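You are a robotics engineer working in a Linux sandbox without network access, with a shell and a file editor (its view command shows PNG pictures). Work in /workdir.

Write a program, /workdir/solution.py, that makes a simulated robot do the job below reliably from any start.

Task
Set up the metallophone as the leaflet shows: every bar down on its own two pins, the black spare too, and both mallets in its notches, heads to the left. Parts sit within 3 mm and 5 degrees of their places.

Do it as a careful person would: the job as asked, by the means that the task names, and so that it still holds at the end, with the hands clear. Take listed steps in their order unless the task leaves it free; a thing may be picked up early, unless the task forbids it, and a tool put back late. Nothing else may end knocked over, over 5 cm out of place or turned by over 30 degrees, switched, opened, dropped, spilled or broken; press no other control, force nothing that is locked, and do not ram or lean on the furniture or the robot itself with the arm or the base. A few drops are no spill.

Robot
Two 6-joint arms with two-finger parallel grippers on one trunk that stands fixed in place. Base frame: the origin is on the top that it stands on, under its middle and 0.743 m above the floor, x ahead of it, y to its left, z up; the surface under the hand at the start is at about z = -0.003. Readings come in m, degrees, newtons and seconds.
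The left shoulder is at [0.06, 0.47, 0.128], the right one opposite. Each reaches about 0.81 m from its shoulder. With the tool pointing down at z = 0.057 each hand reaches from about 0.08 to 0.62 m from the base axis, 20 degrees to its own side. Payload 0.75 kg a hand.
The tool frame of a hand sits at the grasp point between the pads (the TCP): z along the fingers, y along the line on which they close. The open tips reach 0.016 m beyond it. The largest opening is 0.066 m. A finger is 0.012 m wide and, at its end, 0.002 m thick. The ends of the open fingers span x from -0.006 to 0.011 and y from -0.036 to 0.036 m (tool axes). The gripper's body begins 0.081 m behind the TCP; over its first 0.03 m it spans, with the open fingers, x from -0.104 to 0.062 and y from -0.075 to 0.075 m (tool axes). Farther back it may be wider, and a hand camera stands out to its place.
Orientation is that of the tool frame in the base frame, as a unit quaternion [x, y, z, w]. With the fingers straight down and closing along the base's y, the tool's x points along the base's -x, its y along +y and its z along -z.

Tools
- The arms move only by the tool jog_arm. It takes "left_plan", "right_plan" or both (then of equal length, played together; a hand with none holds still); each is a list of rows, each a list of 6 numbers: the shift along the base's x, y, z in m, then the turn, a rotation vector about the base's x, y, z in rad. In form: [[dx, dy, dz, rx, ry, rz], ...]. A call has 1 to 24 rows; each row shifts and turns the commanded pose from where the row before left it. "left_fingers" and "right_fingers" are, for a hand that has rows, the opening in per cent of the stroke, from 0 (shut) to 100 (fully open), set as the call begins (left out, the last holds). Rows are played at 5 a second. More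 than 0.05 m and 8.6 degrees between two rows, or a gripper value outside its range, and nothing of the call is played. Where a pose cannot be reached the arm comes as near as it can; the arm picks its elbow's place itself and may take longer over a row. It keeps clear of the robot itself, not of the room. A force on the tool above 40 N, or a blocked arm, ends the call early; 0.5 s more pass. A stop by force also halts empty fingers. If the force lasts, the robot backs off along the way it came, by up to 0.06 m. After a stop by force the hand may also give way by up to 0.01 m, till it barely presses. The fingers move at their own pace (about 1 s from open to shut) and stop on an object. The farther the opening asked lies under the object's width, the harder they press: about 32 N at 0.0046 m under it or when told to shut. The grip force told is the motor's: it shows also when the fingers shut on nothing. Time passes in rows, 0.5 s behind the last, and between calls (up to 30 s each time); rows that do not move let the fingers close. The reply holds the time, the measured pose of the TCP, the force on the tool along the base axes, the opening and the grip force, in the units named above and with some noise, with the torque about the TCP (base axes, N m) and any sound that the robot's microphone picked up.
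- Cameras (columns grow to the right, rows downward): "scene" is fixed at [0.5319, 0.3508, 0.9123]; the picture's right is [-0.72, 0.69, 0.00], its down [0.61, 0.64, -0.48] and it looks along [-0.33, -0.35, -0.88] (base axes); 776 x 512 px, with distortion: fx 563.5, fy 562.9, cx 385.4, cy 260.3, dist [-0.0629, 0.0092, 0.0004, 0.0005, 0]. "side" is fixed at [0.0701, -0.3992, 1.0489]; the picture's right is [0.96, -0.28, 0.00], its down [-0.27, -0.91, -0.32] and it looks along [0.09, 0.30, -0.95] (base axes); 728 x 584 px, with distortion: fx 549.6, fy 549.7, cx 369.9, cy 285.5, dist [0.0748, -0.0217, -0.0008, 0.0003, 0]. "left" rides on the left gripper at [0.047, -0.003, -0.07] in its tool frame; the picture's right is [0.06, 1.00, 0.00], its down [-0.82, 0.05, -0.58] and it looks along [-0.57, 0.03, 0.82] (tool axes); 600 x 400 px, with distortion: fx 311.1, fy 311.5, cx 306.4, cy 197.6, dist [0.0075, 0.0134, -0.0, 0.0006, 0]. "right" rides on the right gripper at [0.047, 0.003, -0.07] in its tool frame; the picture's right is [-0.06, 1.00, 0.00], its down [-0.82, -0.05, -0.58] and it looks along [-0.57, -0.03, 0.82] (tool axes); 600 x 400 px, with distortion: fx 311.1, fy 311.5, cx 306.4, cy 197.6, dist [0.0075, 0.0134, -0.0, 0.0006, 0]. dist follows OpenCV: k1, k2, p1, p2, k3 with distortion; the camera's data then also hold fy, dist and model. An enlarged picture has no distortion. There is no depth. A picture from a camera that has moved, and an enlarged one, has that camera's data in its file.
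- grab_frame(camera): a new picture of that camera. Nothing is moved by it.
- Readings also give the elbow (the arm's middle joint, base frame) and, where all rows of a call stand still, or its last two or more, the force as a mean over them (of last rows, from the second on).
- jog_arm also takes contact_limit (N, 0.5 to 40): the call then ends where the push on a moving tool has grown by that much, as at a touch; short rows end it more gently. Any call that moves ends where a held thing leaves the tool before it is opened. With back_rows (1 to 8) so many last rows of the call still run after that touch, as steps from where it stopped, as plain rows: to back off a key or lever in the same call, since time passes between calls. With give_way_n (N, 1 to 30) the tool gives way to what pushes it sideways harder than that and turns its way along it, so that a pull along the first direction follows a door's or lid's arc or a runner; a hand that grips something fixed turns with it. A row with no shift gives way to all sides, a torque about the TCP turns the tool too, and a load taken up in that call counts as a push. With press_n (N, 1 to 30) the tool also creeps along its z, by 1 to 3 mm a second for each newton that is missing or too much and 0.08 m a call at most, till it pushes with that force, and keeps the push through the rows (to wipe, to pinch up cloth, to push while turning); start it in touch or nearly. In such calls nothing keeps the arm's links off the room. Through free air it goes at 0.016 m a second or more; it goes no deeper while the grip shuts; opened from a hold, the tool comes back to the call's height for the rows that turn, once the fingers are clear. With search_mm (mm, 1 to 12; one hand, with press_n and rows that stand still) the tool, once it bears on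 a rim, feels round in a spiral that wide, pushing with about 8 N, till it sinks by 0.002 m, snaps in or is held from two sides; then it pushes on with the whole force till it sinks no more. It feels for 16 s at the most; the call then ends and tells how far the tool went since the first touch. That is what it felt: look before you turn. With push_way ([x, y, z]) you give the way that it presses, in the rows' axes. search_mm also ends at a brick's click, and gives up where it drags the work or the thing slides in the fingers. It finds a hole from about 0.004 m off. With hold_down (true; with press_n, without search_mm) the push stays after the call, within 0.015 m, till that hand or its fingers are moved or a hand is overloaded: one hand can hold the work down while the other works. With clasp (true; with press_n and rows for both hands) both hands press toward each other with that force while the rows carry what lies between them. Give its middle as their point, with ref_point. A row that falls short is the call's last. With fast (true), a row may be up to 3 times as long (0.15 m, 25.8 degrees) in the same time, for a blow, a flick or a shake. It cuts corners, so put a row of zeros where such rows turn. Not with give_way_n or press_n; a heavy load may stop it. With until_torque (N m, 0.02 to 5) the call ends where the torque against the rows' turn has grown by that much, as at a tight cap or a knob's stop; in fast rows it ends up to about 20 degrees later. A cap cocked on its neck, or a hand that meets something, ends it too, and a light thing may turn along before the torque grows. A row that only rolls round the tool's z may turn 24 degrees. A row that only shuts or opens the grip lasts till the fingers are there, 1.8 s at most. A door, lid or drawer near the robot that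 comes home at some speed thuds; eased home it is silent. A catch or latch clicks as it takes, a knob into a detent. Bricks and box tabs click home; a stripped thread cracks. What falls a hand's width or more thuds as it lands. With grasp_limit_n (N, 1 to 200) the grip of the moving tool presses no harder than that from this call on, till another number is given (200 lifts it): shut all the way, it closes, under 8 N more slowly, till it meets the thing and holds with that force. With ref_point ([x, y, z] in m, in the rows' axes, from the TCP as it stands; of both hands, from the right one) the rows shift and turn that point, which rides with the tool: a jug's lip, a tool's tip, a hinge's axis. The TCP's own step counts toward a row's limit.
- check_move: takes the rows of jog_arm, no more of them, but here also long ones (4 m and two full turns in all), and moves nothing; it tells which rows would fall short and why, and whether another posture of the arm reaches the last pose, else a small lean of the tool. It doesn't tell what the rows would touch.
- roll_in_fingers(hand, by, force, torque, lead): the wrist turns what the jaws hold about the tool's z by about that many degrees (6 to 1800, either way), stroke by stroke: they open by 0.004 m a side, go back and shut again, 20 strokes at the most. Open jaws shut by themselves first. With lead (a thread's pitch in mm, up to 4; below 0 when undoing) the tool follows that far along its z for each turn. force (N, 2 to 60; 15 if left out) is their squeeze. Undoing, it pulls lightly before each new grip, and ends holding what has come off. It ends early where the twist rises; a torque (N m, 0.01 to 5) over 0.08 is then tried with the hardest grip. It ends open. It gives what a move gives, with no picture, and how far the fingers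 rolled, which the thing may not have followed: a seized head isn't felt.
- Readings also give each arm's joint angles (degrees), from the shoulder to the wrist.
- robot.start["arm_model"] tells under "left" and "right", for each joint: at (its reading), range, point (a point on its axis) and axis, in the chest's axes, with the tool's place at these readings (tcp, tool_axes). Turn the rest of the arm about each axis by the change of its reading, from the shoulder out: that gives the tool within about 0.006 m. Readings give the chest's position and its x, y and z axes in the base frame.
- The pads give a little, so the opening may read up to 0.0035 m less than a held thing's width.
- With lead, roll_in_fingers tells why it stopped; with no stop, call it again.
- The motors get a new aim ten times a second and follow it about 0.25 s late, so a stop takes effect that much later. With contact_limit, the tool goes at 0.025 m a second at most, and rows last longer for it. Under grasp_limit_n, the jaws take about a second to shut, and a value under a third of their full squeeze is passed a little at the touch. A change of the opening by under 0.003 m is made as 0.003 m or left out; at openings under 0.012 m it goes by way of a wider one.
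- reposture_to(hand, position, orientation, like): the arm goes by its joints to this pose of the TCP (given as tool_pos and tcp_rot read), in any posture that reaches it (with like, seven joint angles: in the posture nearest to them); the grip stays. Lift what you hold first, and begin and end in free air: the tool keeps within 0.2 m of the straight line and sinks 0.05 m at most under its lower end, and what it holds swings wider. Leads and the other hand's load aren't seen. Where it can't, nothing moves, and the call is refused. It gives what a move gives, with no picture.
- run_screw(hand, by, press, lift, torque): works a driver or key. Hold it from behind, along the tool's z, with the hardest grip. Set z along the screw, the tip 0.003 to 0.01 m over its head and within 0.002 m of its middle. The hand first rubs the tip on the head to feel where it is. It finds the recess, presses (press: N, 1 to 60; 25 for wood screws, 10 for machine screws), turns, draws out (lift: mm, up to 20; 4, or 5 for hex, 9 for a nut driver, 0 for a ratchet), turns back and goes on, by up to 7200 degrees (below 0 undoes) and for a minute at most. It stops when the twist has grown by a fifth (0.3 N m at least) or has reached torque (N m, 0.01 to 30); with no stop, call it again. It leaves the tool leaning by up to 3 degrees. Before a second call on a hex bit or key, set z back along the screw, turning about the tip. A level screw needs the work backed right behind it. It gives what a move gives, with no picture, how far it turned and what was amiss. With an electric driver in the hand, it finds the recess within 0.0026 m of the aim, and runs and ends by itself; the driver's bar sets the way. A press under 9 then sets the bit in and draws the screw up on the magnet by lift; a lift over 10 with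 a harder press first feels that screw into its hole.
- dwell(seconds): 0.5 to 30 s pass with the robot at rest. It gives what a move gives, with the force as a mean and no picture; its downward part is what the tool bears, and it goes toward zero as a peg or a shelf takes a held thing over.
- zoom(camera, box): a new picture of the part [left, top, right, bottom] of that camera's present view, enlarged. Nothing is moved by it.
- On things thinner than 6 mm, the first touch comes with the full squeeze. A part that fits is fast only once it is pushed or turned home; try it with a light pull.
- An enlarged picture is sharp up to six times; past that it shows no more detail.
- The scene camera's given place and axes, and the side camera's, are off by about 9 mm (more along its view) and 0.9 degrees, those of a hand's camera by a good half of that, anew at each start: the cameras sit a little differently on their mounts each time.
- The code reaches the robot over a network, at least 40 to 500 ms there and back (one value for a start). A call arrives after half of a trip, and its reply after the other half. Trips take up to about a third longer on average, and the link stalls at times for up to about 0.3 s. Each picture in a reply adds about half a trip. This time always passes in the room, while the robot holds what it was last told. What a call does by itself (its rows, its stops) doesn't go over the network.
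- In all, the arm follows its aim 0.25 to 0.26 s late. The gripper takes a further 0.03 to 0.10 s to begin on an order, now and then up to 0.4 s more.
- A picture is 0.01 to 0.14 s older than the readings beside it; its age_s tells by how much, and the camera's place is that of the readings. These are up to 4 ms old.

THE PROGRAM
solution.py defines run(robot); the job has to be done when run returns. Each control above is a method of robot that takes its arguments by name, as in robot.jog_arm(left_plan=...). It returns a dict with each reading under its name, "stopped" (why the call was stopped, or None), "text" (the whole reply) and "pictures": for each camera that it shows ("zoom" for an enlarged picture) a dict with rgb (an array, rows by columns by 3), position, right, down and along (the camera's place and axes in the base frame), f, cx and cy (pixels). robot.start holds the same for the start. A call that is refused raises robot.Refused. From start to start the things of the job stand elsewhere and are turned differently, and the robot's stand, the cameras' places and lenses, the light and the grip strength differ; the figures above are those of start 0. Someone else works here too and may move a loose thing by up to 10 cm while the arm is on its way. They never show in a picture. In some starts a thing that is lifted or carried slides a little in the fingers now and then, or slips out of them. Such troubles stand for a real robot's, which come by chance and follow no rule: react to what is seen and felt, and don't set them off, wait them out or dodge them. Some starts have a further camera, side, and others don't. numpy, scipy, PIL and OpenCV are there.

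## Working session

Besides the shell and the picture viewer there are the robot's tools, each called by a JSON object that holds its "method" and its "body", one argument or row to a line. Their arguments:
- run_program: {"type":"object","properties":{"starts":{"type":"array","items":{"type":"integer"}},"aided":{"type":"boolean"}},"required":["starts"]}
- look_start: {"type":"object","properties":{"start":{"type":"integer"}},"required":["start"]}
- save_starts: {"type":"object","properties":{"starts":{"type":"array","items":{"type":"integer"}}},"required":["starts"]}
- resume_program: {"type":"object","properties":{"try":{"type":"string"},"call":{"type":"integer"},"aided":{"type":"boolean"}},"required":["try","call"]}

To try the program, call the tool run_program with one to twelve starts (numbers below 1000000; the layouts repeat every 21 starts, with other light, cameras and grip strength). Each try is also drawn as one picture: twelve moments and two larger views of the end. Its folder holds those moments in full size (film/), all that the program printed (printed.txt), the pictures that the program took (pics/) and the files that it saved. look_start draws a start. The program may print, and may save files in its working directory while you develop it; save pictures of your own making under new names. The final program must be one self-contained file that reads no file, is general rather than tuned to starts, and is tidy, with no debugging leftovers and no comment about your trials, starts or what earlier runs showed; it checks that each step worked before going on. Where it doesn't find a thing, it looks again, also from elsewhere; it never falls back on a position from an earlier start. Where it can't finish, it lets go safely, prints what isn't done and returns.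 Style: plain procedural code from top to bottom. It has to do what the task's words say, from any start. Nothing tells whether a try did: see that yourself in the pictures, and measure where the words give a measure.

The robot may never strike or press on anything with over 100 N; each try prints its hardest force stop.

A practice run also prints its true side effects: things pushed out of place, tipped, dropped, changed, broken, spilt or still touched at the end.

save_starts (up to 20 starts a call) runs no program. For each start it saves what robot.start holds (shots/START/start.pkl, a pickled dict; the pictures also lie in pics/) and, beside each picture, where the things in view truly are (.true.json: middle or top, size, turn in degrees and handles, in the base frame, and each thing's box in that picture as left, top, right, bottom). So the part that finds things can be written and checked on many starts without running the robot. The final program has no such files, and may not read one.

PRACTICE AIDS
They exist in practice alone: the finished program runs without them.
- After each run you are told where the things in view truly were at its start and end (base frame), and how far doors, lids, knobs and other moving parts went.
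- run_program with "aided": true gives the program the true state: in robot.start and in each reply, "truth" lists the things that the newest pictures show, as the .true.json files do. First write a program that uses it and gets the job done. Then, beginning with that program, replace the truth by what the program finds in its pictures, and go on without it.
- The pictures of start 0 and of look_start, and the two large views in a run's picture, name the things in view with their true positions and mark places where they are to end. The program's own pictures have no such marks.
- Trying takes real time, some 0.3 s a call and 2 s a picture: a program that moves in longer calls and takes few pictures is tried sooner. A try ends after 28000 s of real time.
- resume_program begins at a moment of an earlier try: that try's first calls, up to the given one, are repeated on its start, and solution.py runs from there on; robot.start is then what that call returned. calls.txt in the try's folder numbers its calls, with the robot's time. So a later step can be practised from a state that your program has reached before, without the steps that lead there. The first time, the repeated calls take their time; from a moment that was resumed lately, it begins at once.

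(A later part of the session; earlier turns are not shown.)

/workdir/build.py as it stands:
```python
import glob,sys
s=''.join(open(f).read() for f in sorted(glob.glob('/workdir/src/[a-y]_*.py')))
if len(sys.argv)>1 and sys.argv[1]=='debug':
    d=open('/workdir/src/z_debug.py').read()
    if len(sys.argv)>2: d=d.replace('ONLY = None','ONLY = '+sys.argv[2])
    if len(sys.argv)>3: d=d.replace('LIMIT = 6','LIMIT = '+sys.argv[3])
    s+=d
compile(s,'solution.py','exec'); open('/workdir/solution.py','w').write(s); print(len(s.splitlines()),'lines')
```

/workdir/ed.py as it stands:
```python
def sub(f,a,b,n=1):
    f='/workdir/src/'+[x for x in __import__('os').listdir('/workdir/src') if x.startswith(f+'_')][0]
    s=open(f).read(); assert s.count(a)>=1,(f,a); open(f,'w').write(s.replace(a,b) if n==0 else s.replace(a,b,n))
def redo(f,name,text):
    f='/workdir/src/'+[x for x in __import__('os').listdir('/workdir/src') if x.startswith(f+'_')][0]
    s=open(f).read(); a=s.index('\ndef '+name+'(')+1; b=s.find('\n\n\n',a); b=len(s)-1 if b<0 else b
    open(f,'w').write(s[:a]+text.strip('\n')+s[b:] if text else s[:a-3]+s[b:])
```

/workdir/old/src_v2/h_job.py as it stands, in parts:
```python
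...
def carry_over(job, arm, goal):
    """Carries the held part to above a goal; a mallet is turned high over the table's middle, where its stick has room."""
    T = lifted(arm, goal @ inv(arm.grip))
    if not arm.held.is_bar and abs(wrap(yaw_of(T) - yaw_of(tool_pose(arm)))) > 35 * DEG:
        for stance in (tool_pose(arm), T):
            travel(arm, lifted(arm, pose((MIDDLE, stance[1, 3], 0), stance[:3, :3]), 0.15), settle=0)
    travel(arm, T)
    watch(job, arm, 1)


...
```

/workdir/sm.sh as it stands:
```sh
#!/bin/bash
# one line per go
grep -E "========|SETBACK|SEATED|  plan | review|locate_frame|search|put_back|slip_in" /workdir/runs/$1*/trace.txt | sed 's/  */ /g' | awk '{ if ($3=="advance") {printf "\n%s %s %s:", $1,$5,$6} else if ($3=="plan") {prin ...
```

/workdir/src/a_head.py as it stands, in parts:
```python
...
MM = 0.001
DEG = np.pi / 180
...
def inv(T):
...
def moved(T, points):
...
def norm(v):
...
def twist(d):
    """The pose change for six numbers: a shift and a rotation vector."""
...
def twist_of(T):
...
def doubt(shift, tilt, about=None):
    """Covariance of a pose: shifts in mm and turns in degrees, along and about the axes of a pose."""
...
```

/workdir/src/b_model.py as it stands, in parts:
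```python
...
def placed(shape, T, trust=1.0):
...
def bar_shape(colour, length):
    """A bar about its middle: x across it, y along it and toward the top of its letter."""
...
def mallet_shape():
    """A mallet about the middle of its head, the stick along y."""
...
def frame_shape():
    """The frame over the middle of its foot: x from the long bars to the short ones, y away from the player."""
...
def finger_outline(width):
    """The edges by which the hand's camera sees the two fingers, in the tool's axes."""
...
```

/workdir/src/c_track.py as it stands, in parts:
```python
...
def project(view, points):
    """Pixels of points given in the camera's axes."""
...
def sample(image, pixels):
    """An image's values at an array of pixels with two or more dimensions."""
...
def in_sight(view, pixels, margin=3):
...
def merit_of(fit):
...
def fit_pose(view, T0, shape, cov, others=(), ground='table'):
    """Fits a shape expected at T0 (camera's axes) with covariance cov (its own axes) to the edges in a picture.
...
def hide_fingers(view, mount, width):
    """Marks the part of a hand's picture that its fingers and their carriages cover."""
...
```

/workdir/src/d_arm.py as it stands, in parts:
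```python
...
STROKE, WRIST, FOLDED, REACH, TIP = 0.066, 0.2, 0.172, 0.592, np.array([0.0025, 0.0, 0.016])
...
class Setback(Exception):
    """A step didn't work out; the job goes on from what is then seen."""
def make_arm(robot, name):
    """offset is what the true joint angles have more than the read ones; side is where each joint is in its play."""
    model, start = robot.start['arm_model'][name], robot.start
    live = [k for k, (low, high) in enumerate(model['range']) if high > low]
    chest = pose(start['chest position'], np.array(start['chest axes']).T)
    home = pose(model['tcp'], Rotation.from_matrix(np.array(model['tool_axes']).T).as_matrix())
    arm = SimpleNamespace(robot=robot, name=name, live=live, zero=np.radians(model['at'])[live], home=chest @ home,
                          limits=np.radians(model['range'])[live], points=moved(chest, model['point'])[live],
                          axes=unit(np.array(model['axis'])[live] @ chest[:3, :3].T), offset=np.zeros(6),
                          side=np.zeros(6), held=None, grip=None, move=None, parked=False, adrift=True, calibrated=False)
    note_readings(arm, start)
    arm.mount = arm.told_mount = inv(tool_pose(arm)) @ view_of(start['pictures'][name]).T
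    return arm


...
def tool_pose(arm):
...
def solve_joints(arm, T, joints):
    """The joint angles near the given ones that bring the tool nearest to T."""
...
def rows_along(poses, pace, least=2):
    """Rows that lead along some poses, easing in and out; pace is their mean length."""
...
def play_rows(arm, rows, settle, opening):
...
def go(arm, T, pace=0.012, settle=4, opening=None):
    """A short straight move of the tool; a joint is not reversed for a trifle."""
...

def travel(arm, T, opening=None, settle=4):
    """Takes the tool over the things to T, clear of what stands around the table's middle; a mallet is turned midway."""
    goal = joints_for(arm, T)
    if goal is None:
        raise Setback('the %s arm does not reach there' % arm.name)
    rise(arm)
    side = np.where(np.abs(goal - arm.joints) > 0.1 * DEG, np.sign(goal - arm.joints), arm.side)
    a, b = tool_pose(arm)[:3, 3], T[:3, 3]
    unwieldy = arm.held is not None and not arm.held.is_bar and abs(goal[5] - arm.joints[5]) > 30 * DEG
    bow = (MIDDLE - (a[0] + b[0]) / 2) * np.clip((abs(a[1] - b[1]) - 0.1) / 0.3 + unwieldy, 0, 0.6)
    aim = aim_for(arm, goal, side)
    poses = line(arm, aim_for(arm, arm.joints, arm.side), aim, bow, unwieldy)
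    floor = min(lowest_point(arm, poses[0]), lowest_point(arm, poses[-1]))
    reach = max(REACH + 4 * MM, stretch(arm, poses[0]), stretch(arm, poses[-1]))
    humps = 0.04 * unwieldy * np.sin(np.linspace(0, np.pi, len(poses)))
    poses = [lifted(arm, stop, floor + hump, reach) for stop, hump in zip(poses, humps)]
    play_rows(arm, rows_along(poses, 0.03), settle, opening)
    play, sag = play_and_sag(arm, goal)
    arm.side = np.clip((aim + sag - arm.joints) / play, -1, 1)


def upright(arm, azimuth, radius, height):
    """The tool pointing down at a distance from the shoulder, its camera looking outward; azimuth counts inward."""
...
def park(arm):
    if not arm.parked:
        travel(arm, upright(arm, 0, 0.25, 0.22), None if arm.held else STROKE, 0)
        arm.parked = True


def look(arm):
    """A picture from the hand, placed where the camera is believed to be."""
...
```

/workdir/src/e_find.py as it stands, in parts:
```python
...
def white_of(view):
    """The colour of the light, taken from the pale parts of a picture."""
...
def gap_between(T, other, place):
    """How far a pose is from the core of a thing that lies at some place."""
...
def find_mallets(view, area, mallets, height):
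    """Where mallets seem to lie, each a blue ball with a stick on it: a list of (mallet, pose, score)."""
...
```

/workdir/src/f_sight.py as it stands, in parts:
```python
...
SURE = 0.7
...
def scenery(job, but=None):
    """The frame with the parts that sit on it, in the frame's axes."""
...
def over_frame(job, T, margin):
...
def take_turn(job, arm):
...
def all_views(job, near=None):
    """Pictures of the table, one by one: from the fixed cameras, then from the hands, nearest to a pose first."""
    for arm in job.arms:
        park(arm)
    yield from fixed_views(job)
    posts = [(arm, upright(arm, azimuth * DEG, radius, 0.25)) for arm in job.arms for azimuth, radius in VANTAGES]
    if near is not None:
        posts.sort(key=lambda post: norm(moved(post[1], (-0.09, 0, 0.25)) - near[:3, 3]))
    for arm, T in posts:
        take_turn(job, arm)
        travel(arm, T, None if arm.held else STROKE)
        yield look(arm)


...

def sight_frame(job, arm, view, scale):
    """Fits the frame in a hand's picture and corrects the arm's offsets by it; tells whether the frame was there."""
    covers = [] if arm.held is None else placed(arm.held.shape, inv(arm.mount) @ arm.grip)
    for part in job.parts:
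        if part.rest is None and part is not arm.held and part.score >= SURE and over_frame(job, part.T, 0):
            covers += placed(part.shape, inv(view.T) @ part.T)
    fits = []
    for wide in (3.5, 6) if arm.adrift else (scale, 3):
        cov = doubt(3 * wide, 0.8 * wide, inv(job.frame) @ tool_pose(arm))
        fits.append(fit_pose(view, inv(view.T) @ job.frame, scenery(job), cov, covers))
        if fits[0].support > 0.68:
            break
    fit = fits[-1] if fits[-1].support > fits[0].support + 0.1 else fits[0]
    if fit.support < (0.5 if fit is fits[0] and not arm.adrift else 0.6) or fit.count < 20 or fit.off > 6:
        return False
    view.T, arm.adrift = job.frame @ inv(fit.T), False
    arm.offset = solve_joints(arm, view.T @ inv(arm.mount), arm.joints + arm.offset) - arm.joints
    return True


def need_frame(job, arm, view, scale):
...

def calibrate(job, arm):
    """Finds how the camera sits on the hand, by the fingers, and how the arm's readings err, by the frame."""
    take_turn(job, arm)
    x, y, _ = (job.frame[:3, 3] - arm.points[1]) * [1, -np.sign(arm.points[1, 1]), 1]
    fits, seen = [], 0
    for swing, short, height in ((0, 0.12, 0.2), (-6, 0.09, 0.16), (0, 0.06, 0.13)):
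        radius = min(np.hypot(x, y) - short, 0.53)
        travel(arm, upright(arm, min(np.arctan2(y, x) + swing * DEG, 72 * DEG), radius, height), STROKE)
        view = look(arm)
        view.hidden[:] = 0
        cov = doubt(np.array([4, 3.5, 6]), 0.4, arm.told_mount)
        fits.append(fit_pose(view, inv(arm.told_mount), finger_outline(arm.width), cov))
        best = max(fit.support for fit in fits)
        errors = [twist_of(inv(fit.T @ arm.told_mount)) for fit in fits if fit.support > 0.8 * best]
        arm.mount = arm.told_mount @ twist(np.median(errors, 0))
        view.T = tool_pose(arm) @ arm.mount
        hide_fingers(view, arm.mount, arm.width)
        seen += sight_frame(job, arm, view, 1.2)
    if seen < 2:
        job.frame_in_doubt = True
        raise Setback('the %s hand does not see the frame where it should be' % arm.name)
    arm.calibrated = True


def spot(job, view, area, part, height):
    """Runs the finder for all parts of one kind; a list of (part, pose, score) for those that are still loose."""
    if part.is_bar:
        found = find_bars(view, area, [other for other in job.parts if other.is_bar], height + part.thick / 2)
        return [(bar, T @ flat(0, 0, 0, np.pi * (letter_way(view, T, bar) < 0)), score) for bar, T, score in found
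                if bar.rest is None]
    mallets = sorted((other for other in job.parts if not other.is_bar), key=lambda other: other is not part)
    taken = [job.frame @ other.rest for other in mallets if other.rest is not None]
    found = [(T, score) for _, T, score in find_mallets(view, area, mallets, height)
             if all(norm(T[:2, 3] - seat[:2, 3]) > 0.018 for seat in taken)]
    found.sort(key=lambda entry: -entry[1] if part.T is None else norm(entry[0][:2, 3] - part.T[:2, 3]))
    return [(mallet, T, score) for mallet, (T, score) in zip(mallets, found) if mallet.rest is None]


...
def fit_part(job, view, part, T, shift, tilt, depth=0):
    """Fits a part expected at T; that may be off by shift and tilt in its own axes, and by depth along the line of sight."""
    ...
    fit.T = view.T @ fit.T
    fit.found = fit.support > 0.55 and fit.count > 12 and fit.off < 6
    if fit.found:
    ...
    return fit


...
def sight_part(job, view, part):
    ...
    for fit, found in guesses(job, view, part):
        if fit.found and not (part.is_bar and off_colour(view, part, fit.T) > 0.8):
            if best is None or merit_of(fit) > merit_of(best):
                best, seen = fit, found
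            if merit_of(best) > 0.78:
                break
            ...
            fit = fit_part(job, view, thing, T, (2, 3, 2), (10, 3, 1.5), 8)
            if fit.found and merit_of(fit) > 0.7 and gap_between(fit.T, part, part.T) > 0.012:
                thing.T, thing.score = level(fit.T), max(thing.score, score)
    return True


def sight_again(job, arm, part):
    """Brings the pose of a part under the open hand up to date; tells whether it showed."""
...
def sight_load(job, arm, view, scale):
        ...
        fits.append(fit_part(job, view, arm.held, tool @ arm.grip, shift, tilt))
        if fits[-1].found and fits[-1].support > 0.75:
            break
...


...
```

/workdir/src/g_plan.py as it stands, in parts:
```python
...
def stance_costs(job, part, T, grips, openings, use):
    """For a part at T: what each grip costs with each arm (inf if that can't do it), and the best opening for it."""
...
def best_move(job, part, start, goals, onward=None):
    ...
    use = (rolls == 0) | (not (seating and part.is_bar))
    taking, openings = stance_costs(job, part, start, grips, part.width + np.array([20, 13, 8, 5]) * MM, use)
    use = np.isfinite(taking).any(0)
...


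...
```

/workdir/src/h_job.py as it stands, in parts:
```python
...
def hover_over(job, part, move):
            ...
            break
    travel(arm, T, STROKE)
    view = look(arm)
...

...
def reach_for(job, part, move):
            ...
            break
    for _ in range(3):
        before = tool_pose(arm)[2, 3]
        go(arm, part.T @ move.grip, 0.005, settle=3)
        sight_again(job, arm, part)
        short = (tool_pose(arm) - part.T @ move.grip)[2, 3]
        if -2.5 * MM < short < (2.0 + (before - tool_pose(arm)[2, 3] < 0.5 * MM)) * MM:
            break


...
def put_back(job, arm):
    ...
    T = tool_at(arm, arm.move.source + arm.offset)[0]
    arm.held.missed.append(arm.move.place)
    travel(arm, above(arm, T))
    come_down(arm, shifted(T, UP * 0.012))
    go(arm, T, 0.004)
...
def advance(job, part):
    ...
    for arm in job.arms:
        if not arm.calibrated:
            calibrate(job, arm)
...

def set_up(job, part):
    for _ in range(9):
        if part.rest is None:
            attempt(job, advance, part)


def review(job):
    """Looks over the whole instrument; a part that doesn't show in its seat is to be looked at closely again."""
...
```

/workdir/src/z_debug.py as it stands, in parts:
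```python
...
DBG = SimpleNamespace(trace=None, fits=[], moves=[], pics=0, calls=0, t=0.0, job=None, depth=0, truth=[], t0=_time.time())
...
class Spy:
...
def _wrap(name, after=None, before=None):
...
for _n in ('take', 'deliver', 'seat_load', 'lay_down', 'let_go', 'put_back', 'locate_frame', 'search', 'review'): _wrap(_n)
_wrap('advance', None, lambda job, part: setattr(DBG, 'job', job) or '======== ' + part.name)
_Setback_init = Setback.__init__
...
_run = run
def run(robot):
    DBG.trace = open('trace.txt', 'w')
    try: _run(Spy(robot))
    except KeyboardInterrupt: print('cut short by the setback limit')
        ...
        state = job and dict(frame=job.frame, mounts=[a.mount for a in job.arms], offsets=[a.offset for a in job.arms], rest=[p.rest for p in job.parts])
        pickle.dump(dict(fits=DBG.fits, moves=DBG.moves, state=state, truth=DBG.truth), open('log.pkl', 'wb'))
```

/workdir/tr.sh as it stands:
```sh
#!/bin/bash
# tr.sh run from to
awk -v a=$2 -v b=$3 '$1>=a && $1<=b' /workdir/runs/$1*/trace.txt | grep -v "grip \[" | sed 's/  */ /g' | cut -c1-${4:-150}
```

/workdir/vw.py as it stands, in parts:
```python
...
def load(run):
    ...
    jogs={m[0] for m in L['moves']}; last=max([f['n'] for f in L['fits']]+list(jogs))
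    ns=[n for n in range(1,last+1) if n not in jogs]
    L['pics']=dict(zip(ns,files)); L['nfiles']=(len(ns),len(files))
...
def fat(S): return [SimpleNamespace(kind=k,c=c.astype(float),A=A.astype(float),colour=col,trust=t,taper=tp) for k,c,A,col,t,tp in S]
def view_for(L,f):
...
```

```bash
cd /workdir && ./tr.sh 020 424 446 120 | grep -v "misfit\|off_col" | tail -n +5 | grep -E "at \[|plan|tip|!!|travel"; python3 vw.py 20 3 1 p427 p500 p502 p505 p508 p510
```

```text
 424 972.5 plan right cost 4.9 way 1 place 18 open 40 lean 10 RELAY
 425 980.0 travel l [309.9 470.1 220. ] left [-4.3 -0.7 -2.5] [-0.2 0.5 0.3] w 66.0
 427 986.5 travel r [ 296.3 -447.3 104.1] left [4.3 0.2 4.3] [ 0.7 0.5 -0.4] w 66.0
 428 986.5 at [ 292.5 -419.7 16.1] yaw -156.9 tilt -11.9 
 428 986.5 plan right cost 5.2 way 1 place 18 open 40 lean 10 RELAY
 430 994.2 tip [ 2. 12.6 13.2] True
 432 997.1 tip [ 0.1 18.9 -3.8] True
 437 1012.6 travel r [336.3 29.2 103.3] left [-0.5 0.4 -5.4] [-0.7 0.3 0.1] w 18.8
 442 1023.5 travel r [ 310.1 -469.9 220. ] left [-4.6 -0.8 2. ] [0.4 1.3 0.2] w 18.8
 444 1029.4 !! stopped in row 9 (right hand): the held thing left the tool; the commanded pose is now the measured one [
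 444 1029.4 plan right cost 7.2 way 1 place 6 open 40 lean 0 RELAY
 445 1035.5 travel r [ 307. -246. 104.] left [ 0.8 -0.4 -1.2] [-0.2 -0.1 -0.1] w 66.0
 446 1035.5 at [ 329.9 -353.2 6. ] yaw 100.2 tilt -2.5 
 446 1035.5 plan right cost 7.0 way 1 place 12 open 40 lean 0 RELAYTraceback (most recent call last):
  File "/workdir/vw.py", line 27, in <module>
    v=view_of(loadpic(L['pics'][int(a[1:])])); ims.append(draw(v,[],sc,1.3,a)); continue
                      ~~~~~~~~~^^^^^^^^^^^^
KeyError: 427
```

View /workdir/m0.png

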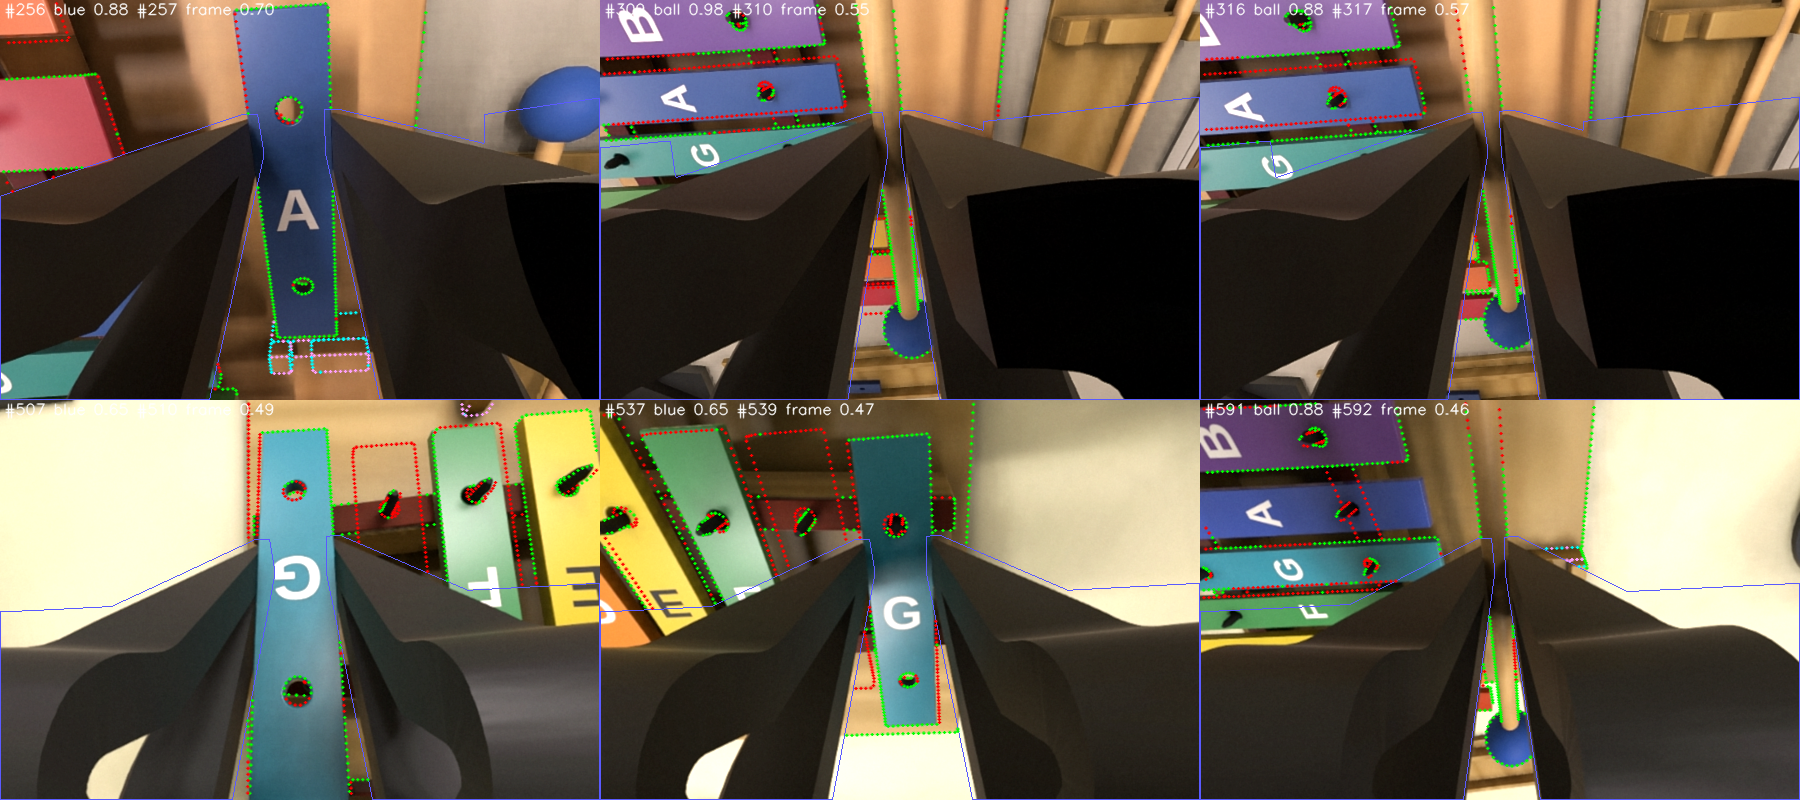

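```bash
cd /workdir && python3 vw.py 20 3 0.8 p428 p500 p502 p505 p508 p510
```

```text
(169, 169)
```

View /workdir/m0.png

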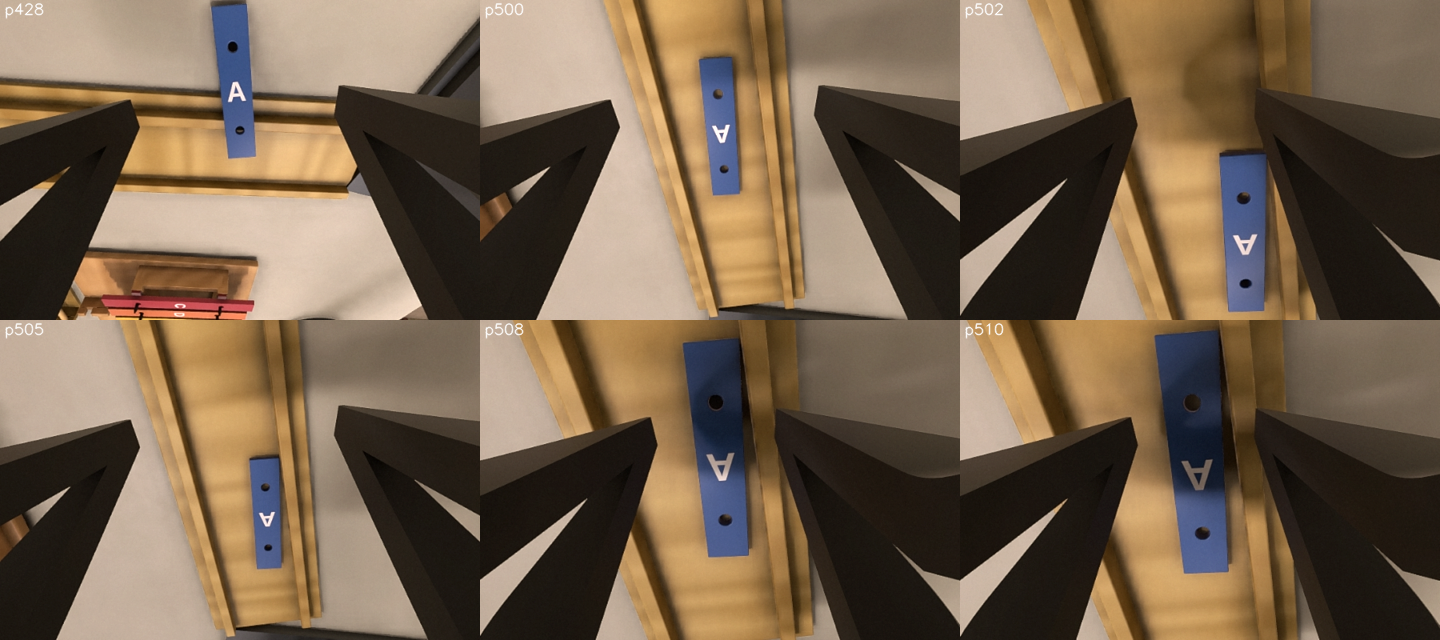

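```bash
cd /workdir && cat >> vw.py <<'E'
E
cat > t38.py <<'E'
from vw import *
from collections import defaultdict
FS=frame_shape(); R=defaultdict(list); H=defaultdict(list)
L=load(sys.argv[1])
for k,f in enumerate(L['fits']):
    if sys.argv[1]=='19' and (150<k<290 or k>470 and f['what']!='ball'): continue
    if f['what']=='fingers': sh=fat(f['shape'])
    elif f['what']=='frame':
        if k%2: continue
        sh=FS+fat(f['shape'])[len(FS):]
    elif f['what']=='ball': sh=mallet_shape()
    else: sh=bar_shape(f['what'],np.round((f['shape'][0][2][1,1]*2/MM+0.44)*2)/2)
    v=view_for(L,f); q=fit_pose(v,f['T0'],sh,f['cov'],fat(f['others']),f['ground'])
    key=(f['what'] if f['what'] in('frame','ball','fingers') else 'bar')+' '+f['caller']
    R[key].append((q.support,f['support'],k))
    if key.startswith('bar') and q.support>0.9:
        ln=sh[0].A[1,1]*2; face=list(product((-6*MM,6*MM),np.linspace(-0.45,0.45,20)*ln,(0.0025,))); px=project(v,moved(q.T,face))
        rgb=sample(v.rgb,px)[in_sight(v,px)]/white_of(v); h,s,b=cv2.cvtColor(rgb[None].astype(np.float32),cv2.COLOR_RGB2HSV)[0].T
        i=s>np.median(s); H[f['what'],L['pics'][f['n']][-9:-4]].append((np.median((h[i]+30)%360-30),np.percentile(s,70)))
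for key,a in sorted(R.items()):
    a=np.array(sorted(a)); print('%-22s n %3d old med %.2f new q10 %.2f med %.2f low:'%(key,len(a),np.median(a[:,1]),*np.percentile(a[:,0],(10,50))),' '.join('#%d:%.2f'%(k,s) for s,o,k in a[:7]))
print(' | '.join('%s %s %.0f..%.0f s%.2f'%(c,w[-1:]+w[-2:-1],*np.percentile(np.array(a)[:,0],(0,100)),np.array(a)[:,1].min()) for (c,w),a in sorted(H.items())))
E
python3 t38.py 19 > /tmp/a.txt & python3 t38.py 20 > /tmp/b.txt; wait; cat /tmp/a.txt /tmp/b.txt
```

```text
ball guesses           n   1 old med 0.94 new q10 0.92 med 0.92 low: #586:0.92
ball sight_again       n   3 old med 0.86 new q10 0.82 med 0.83 low: #590:0.82 #589:0.83 #588:0.85
ball sight_load        n   2 old med 0.87 new q10 0.85 med 0.86 low: #598:0.85 #591:0.87
ball sight_part        n   1 old med 0.86 new q10 0.80 med 0.80 low: #587:0.80
bar guesses            n  52 old med 0.80 new q10 0.81 med 0.97 low: #364:0.00 #363:0.50 #386:0.54 #413:0.59 #407:0.81 #408:0.81 #362:0.81
bar sight_again        n  47 old med 0.90 new q10 0.87 med 0.97 low: #410:0.30 #411:0.42 #444:0.83 #445:0.84 #443:0.86 #27:0.88 #418:0.89
bar sight_load         n  84 old med 0.90 new q10 0.69 med 0.96 low: #459:0.43 #463:0.56 #464:0.58 #462:0.62 #467:0.63 #460:0.63 #461:0.64
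bar sight_part         n  13 old med 0.93 new q10 0.83 med 0.91 low: #89:0.73 #124:0.82 #125:0.88 #409:0.89 #18:0.89 #112:0.90 #55:0.91
fingers outer          n   6 old med 0.96 new q10 0.92 med 0.96 low: #6:0.90 #10:0.94 #12:0.95 #14:0.98 #8:0.98 #4:0.98
frame locate_frame     n   2 old med 0.56 new q10 0.34 med 0.52 low: #2:0.30 #0:0.74
frame need_frame       n  66 old med 0.72 new q10 0.60 med 0.75 low: #458:0.49 #452:0.51 #448:0.56 #430:0.56 #470:0.56 #466:0.58 #360:0.59
black tf 16..138 s0.06 | black th 7..23 s0.06 | blue th 197..233 s0.45 | green th 131..139 s0.34 | orange tf 29..30 s0.71 | orange th 24..30 s0.50 | purple tf 272..277 s0.36 | red tf 12..13 s0.73 | red th 10..12 s0.60 | teal tf 194..198 s0.58 | teal th 194..199 s0.47 | yellow tf 49..51 s0.63 | yellow th 47..53 s0.47
ball guesses           n   1 old med 0.99 new q10 0.97 med 0.97 low: #305:0.97
ball sight_again       n   2 old med 0.89 new q10 0.85 med 0.88 low: #308:0.84 #307:0.93
ball sight_load        n   2 old med 0.93 new q10 0.93 med 0.95 low: #316:0.92 #309:0.98
ball sight_part        n   1 old med 0.97 new q10 0.98 med 0.98 low: #306:0.98
bar guesses            n  49 old med 0.92 new q10 0.20 med 0.97 low: #188:0.00 #189:0.00 #199:0.00 #198:0.04 #200:0.20 #197:0.20 #195:0.30
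bar sight_again        n  48 old med 0.96 new q10 0.91 med 0.98 low: #192:0.11 #297:0.16 #298:0.45 #193:0.47 #172:0.90 #240:0.92 #252:0.92
bar sight_load         n  67 old med 0.95 new q10 0.93 med 0.97 low: #76:0.87 #289:0.89 #265:0.90 #208:0.90 #253:0.91 #206:0.92 #256:0.92
bar sight_part         n  12 old med 0.95 new q10 0.88 med 0.93 low: #140:0.56 #109:0.87 #56:0.89 #32:0.90 #110:0.90 #139:0.93 #95:0.93
fingers outer          n   6 old med 0.96 new q10 0.90 med 0.97 low: #12:0.88 #14:0.92 #6:0.96 #8:0.97 #10:0.98 #4:1.00
frame locate_frame     n  14 old med 0.39 new q10 0.35 med 0.38 low: #2:0.34 #286:0.35 #278:0.36 #314:0.36 #288:0.37 #294:0.37 #270:0.38
frame need_frame       n  47 old med 0.78 new q10 0.57 med 0.80 low: #266:0.54 #310:0.56 #274:0.56 #284:0.56 #254:0.57 #318:0.58 #290:0.63
black tf 29..42 s0.10 | blue th 218..224 s0.48 | green th 110..115 s0.36 | orange tf 14..17 s0.62 | orange th 16..28 s0.61 | purple tf 265..266 s0.42 | red tf -14..-8 s0.64 | red th -8..-5 s0.52 | teal tf 164..168 s0.47 | yellow tf 40..46 s0.68 | yellow th 40..44 s0.59
```

```bash
cd /workdir && python3 - <<'E'
from ed import *
redo('f','sight_frame','''
def sight_frame(job, arm, view, scale):
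    """Fits the frame in a hand's picture and corrects the arm's offsets by it; tells whether the frame was there."""
    covers = [] if arm.held is None else placed(arm.held.shape, inv(arm.mount) @ arm.grip)
    for part in job.parts:
        if part.rest is None and part is not arm.held and part.score >= SURE and over_frame(job, part.T, 0):
            covers += placed(part.shape, inv(view.T) @ part.T)
    fits = []
    for wide in (3.5, 6) if arm.adrift else (scale, 3):
        cov = doubt(3 * wide, 0.8 * wide, inv(job.frame) @ tool_pose(arm))
        fits.append(fit_pose(view, inv(view.T) @ job.frame, scenery(job), cov, covers))
        if fits[0].support > 0.72:
            break
    fit = fits[-1] if fits[-1].support > max(fits[0].support + 0.1, 0.62) and fits[-1].count > 30 else fits[0]
    if fit.support < (0.62 if arm.adrift else 0.5) or fit.count < (30 if arm.adrift else 8) or fit.off > 6:
        return False
    view.T, arm.adrift = job.frame @ inv(fit.T), False
    arm.offset = solve_joints(arm, view.T @ inv(arm.mount), arm.joints + arm.offset) - arm.joints
    return True
''')
redo('f','calibrate','''
def sight_fingers(arm, view):
    """Finds how the camera sits on the hand by where it shows the empty fingers."""
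    view.hidden[:] = 0
    cov = doubt(np.array([4, 3.5, 6]), 0.4, arm.told_mount)
    arm.finger_fits.append(fit_pose(view, inv(arm.told_mount), finger_outline(arm.width), cov))
    best = max(fit.support for fit in arm.finger_fits)
    errors = [twist_of(inv(fit.T @ arm.told_mount)) for fit in arm.finger_fits if fit.support >= 0.8 * best]
    arm.mount = arm.told_mount @ twist(np.median(errors, 0))
    view.T = tool_pose(arm) @ arm.mount
    hide_fingers(view, arm.mount, arm.width)


def calibrate(job, arm):
    """Finds how the arm's readings err by looking at the frame from high above, then from nearer."""
    take_turn(job, arm)
    x, y, _ = (job.frame[:3, 3] - arm.points[1]) * [1, -np.sign(arm.points[1, 1]), 1]
    seen = 0
    for swing, short, height in ((0, 0.12, 0.2), (-6, 0.09, 0.16), (0, 0.06, 0.13)):
        radius = min(np.hypot(x, y) - (0 if arm.held else short), 0.5)
        travel(arm, upright(arm, min(np.arctan2(y, x) + swing * DEG, 72 * DEG), radius, height))
        view = look(arm)
        if arm.held is None and len(arm.finger_fits) < 3:
            sight_fingers(arm, view)
        seen += sight_frame(job, arm, view, 1.2)
    if seen < 2:
        job.frame_in_doubt = True
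        raise Setback('the %s hand does not see the frame where it should be' % arm.name)


def vacant(job, T):
    """Whether a pose is other than that of a part that sits in its seat."""
    seats = [job.frame @ part.rest for part in job.parts if part.rest is not None]
    return not any(abs(seat[:3, 1] @ T[:3, 1]) > 0.99 and np.all(np.abs(moved(inv(seat), T[:3, 3])[:2]) < (0.012, 0.04))
                   for seat in seats)
''')
sub('d',"adrift=True, calibrated=False)","adrift=True, finger_fits=[])")
sub('d','''def travel(arm, T, opening=None, settle=4):
    """Takes the tool over the things to T, clear of what stands around the table's middle; a mallet is turned midway."""''','''def travel(arm, T, settle=4):
    """Takes the tool over the things to T, clear of what stands around the table's middle.

    Empty fingers are opened on the way, and a mallet is turned midway.
    """''')
sub('d',"play_rows(arm, rows_along(poses, 0.03), settle, opening)","play_rows(arm, rows_along(poses, 0.03), settle, None if arm.held else STROKE)")
sub('d',"travel(arm, upright(arm, 0, 0.25, 0.22), None if arm.held else STROKE, 0)","travel(arm, upright(arm, 0, 0.25, 0.22), 0)")
sub('f',"travel(arm, T, None if arm.held else STROKE)","travel(arm, T)")
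sub('h',"travel(arm, T, STROKE)","travel(arm, T)")
sub('h',"if not arm.calibrated:","if arm.adrift:")
sub('f',"                if bar.rest is None]","                if bar.rest is None and vacant(job, T)]")
sub('f','''    taken = [job.frame @ other.rest for other in mallets if other.rest is not None]
    found = [(T, score) for _, T, score in find_mallets(view, area, mallets, height)
             if all(norm(T[:2, 3] - seat[:2, 3]) > 0.018 for seat in taken)]
''','''    found = [(T, score) for _, T, score in find_mallets(view, area, mallets, height) if vacant(job, T)]
''')
sub('f',"fit.found = fit.support > 0.55","fit.found = fit.support > 0.66")
sub('f',"if fit.found and not (part.is_bar and off_colour","if fit.found and vacant(job, fit.T) and not (part.is_bar and off_colour")
sub('f',"if merit_of(best) > 0.78:","if merit_of(best) > 0.87:")
sub('f',"""            if fit.found and merit_of(fit) > 0.7 and gap_between(fit.T, part, part.T) > 0.012:
""","""            elsewhere = thing.score >= SURE and gap_between(fit.T, thing, thing.T) > 0.03
            if fit.found and merit_of(fit) > (0.9 if elsewhere else 0.75) and gap_between(fit.T, part, part.T) > 0.012:
""")
sub('f',"if fits[-1].found and fits[-1].support > 0.75:","if fits[-1].found and fits[-1].support > 0.86:")
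sub('h','''    for _ in range(3):
        before = tool_pose(arm)[2, 3]
        go(arm, part.T @ move.grip, 0.005, settle=3)
        sight_again(job, arm, part)
        short = (tool_pose(arm) - part.T @ move.grip)[2, 3]
        if -2.5 * MM < short < (2.0 + (before - tool_pose(arm)[2, 3] < 0.5 * MM)) * MM:
            break
''','''    held_back = 0.0
    for _ in range(3):
        go(arm, part.T @ move.grip, 0.005, settle=3)
        held_back += (tool_pose(arm) - part.T @ move.grip)[2, 3]
        sight_again(job, arm, part)
        if -2.5 * MM < (tool_pose(arm) - part.T @ move.grip)[2, 3] < 2 * MM or held_back > 5.5 * MM:
            break
''')
sub('g',"    taking, openings = stance_costs(job, part, start, grips, part.width + np.array([20, 13, 8, 5]) * MM, use)",
 "    slack = np.array([5] if len(part.missed) % 2 else [20, 13, 8, 5]) * MM\n    taking, openings = stance_costs(job, part, start, grips, part.width + slack, use)")
sub('h',"    arm.held.missed.append(arm.move.place)\n    travel","    arm.held.missed.append(arm.move.place)\n    arm.held.score = 0.0\n    travel")
# resume support for the debug build
sub('z',"_wrap('advance', None, lambda job, part: setattr(DBG, 'job', job) or '======== ' + part.name)",'''DBG.states = {}
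RESUME = None
def _keep(job, part=None):
    DBG.job = job
    if all(a.held is None for a in job.arms):
        DBG.states[DBG.calls] = pickle.dumps(dict(job={k: getattr(job, k) for k in ('frame', 'frame_in_doubt')},
            parts=[{k: getattr(p, k) for k in ('T', 'score', 'rest', 'ruled_out', 'missed')} for p in job.parts],
            arms=[{k: getattr(a, k) for k in ('offset', 'side', 'mount', 'told_mount', 'joints', 'width', 'parked', 'adrift')} for a in job.arms]))
    return '======== ' + part.name if part else ''
_wrap('advance', None, _keep); _wrap('stand_clear', None, _keep)''')
sub('z',"def set_up(job, part):\n","""def set_up(job, part):
    if RESUME and not DBG.job:
        DBG.job = job; state = pickle.loads(RESUME['state']); vars(job).update(state['job']); DBG.calls = DBG.first = RESUME['call']
        for things, facts in ((job.parts, state['parts']), (job.arms, state['arms'])):
            for thing, fact in zip(things, facts): vars(thing).update(fact)
        for arm in job.arms: arm.finger_fits = [0] * 3
""")
sub('z',"    try: _run(Spy(robot))","""    spy = Spy(robot)
    if RESUME:
        spy.start = RESUME['start']
        for p in spy.start['pictures'].values(): p['rgb'] = np.zeros(p['rgb'], np.uint8)
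    DBG.start = {**{k: v for k, v in spy.start.items() if k != 'truth'}, 'pictures': {c: {**p, 'rgb': np.shape(p['rgb'])} for c, p in spy.start['pictures'].items()}}
    try: _run(spy)""")
sub('z',"state=state, truth=DBG.truth)","state=state, truth=DBG.truth, states=DBG.states, start=DBG.start, first=getattr(DBG, 'first', 0))")
E
python3 - <<'E'
s=open('/workdir/build.py').read()
s=s.replace("    s+=d\n","""    if len(sys.argv)>4:
        import pickle,base64,zlib
        run,call=sys.argv[4].split('@'); L=pickle.load(open(glob.glob(f'/workdir/runs/{run}*/log.pkl')[0],'rb'))
        blob=base64.b64encode(zlib.compress(pickle.dumps(dict(call=int(call),state=L['states'][int(call)],start=L['start']))))
        d=d.replace('RESUME = None','import base64, zlib; RESUME = pickle.loads(zlib.decompress(base64.b64decode(%r)))'%blob)
    import os
    if os.environ.get('EXTRA'): d+=open(os.environ['EXTRA']).read()
    s+=d
""")
open('/workdir/build.py','w').write(s)
s=open('/workdir/vw.py').read()
s=s.replace("range(1,last+1)","range(L.get('first',0)+1,last+1)")
open('/workdir/vw.py','w').write(s)
E
cd /workdir; python3 build.py debug None 8
```

```text
1715 lines
```

{"method": "run_program", "body": {
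  "starts": [16]
}}

```text
start 16: the program ran to its end; ended at 345 s after 132 calls; force stops 0; side effects: none; picture: runs/021_start16/film.png
truly, at the start (base frame, m): metallophone frame middle [0.229, 0.093, 0.024], turned -86.0 degrees; long red bar middle [0.283, 0.468, 0.013], turned 4.0 degrees; long orange bar middle [0.177, -0.264, 0.013], turned 6.0 degrees; long yellow bar middle [0.418, 0.478, 0.013], turned 4.0 degrees; long green bar middle [0.356, -0.245, 0.013], turned 6.0 degrees; long teal bar middle [0.193, 0.461, 0.013], turned 4.0 degrees; long blue bar middle [0.267, -0.254, 0.013], turned 6.0 degrees; long purple bar middle [0.463, 0.482, 0.013], turned 4.0 degrees; short red bar middle [0.311, -0.249, 0.013], turned 6.0 degrees; short orange bar middle [0.328, 0.471, 0.013], turned 4.0 degrees; short yellow bar middle [0.132, -0.269, 0.013], turned 6.0 degrees; short green bar middle [0.401, -0.24, 0.013], turned 6.0 degrees; short teal bar middle [0.238, 0.464, 0.013], turned 4.0 degrees; short blue bar middle [0.222, -0.259, 0.013], turned 6.0 degrees; spare black bar middle [0.373, 0.475, 0.013], turned 4.0 degrees; ball mallet middle [0.412, 0.142, 0.016], turned -78.0 degrees
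truly, at the end (base frame, m): metallophone frame middle [0.229, 0.093, 0.024], turned -86.0 degrees; long red bar middle [0.243, 0.257, 0.041], turned -85.0 degrees; long orange bar middle [0.177, -0.264, 0.013], turned 6.0 degrees; long yellow bar middle [0.418, 0.478, 0.013], turned 4.0 degrees; long green bar middle [0.356, -0.245, 0.013], turned 6.0 degrees; long teal bar middle [0.193, 0.461, 0.013], turned 4.0 degrees; long blue bar middle [0.267, -0.254, 0.013], turned 6.0 degrees; long purple bar middle [0.463, 0.482, 0.013], turned 4.0 degrees; short red bar middle [0.311, -0.249, 0.013], turned 6.0 degrees; short orange bar middle [0.328, 0.471, 0.013], turned 4.0 degrees; short yellow bar middle [0.132, -0.269, 0.013], turned 6.0 degrees; short green bar middle [0.401, -0.24, 0.013], turned 6.0 degrees; short teal bar middle [0.238, 0.464, 0.013], turned 4.0 degrees; short blue bar middle [0.222, -0.259, 0.013], turned 6.0 degrees; spare black bar middle [0.342, -0.01, 0.021], turned -175.0 degrees; ball mallet middle [0.412, 0.142, 0.016], turned -78.0 degrees
Setback: the long orange bar is not seen under the hand
Setback: the long orange bar is not seen under the hand
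Setback: the long orange bar is not where it was seen
Setback: the long orange bar is not where it was seen
Setback: the right arm was stopped: stopped in row 11 (right hand): the arm was blocked (upper arm on something outside); the commanded pose is now the measured one
Setback: the right arm was stopped: stopped in row 4 (right hand): the arm was blocked (upper arm on something outside); the commanded pose is now the measured one
Setback: the right arm was stopped: stopped in row 11 (right hand): the arm was blocked (upper arm on something outside); the commanded pose is now the measured one
Setback: the right arm was stopped: stopped in row 3 (right hand): the arm was blocked (upper arm on something outside); the commanded pose is now the measured one
cut short by the setback limit
setbacks 9 calls 132 pics 53 robot time 345 real 401
```

```bash
cd /workdir; ./sm.sh 021
```

```text
0 spare black: locate_frame L- L- inT OK
39 long red: search L- L- inT OK
67 long orange: L+ L+ [73 long orange bar is not seen under the hand]
73 long orange: L+ L+ [79 long orange bar is not seen under the hand]
79 long orange: L+ [82 long orange bar is not where it was seen]
82 long orange: search L- [88 long orange bar is not where it was seen]
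88 long orange: search [110 right arm was stopped: stopped in row 11 (right hand): the arm]
110 long orange: search [116 right arm was stopped: stopped in row 4 (right hand): the arm]
116 long orange: search [120 right arm was stopped: stopped in row 11 (right hand): the arm]
120 long orange: search [126 right arm was stopped: stopped in row 3 (right hand): the arm]
126 long orange: search [132 right arm was stopped: stopped in row 3 (right hand): the arm]
```

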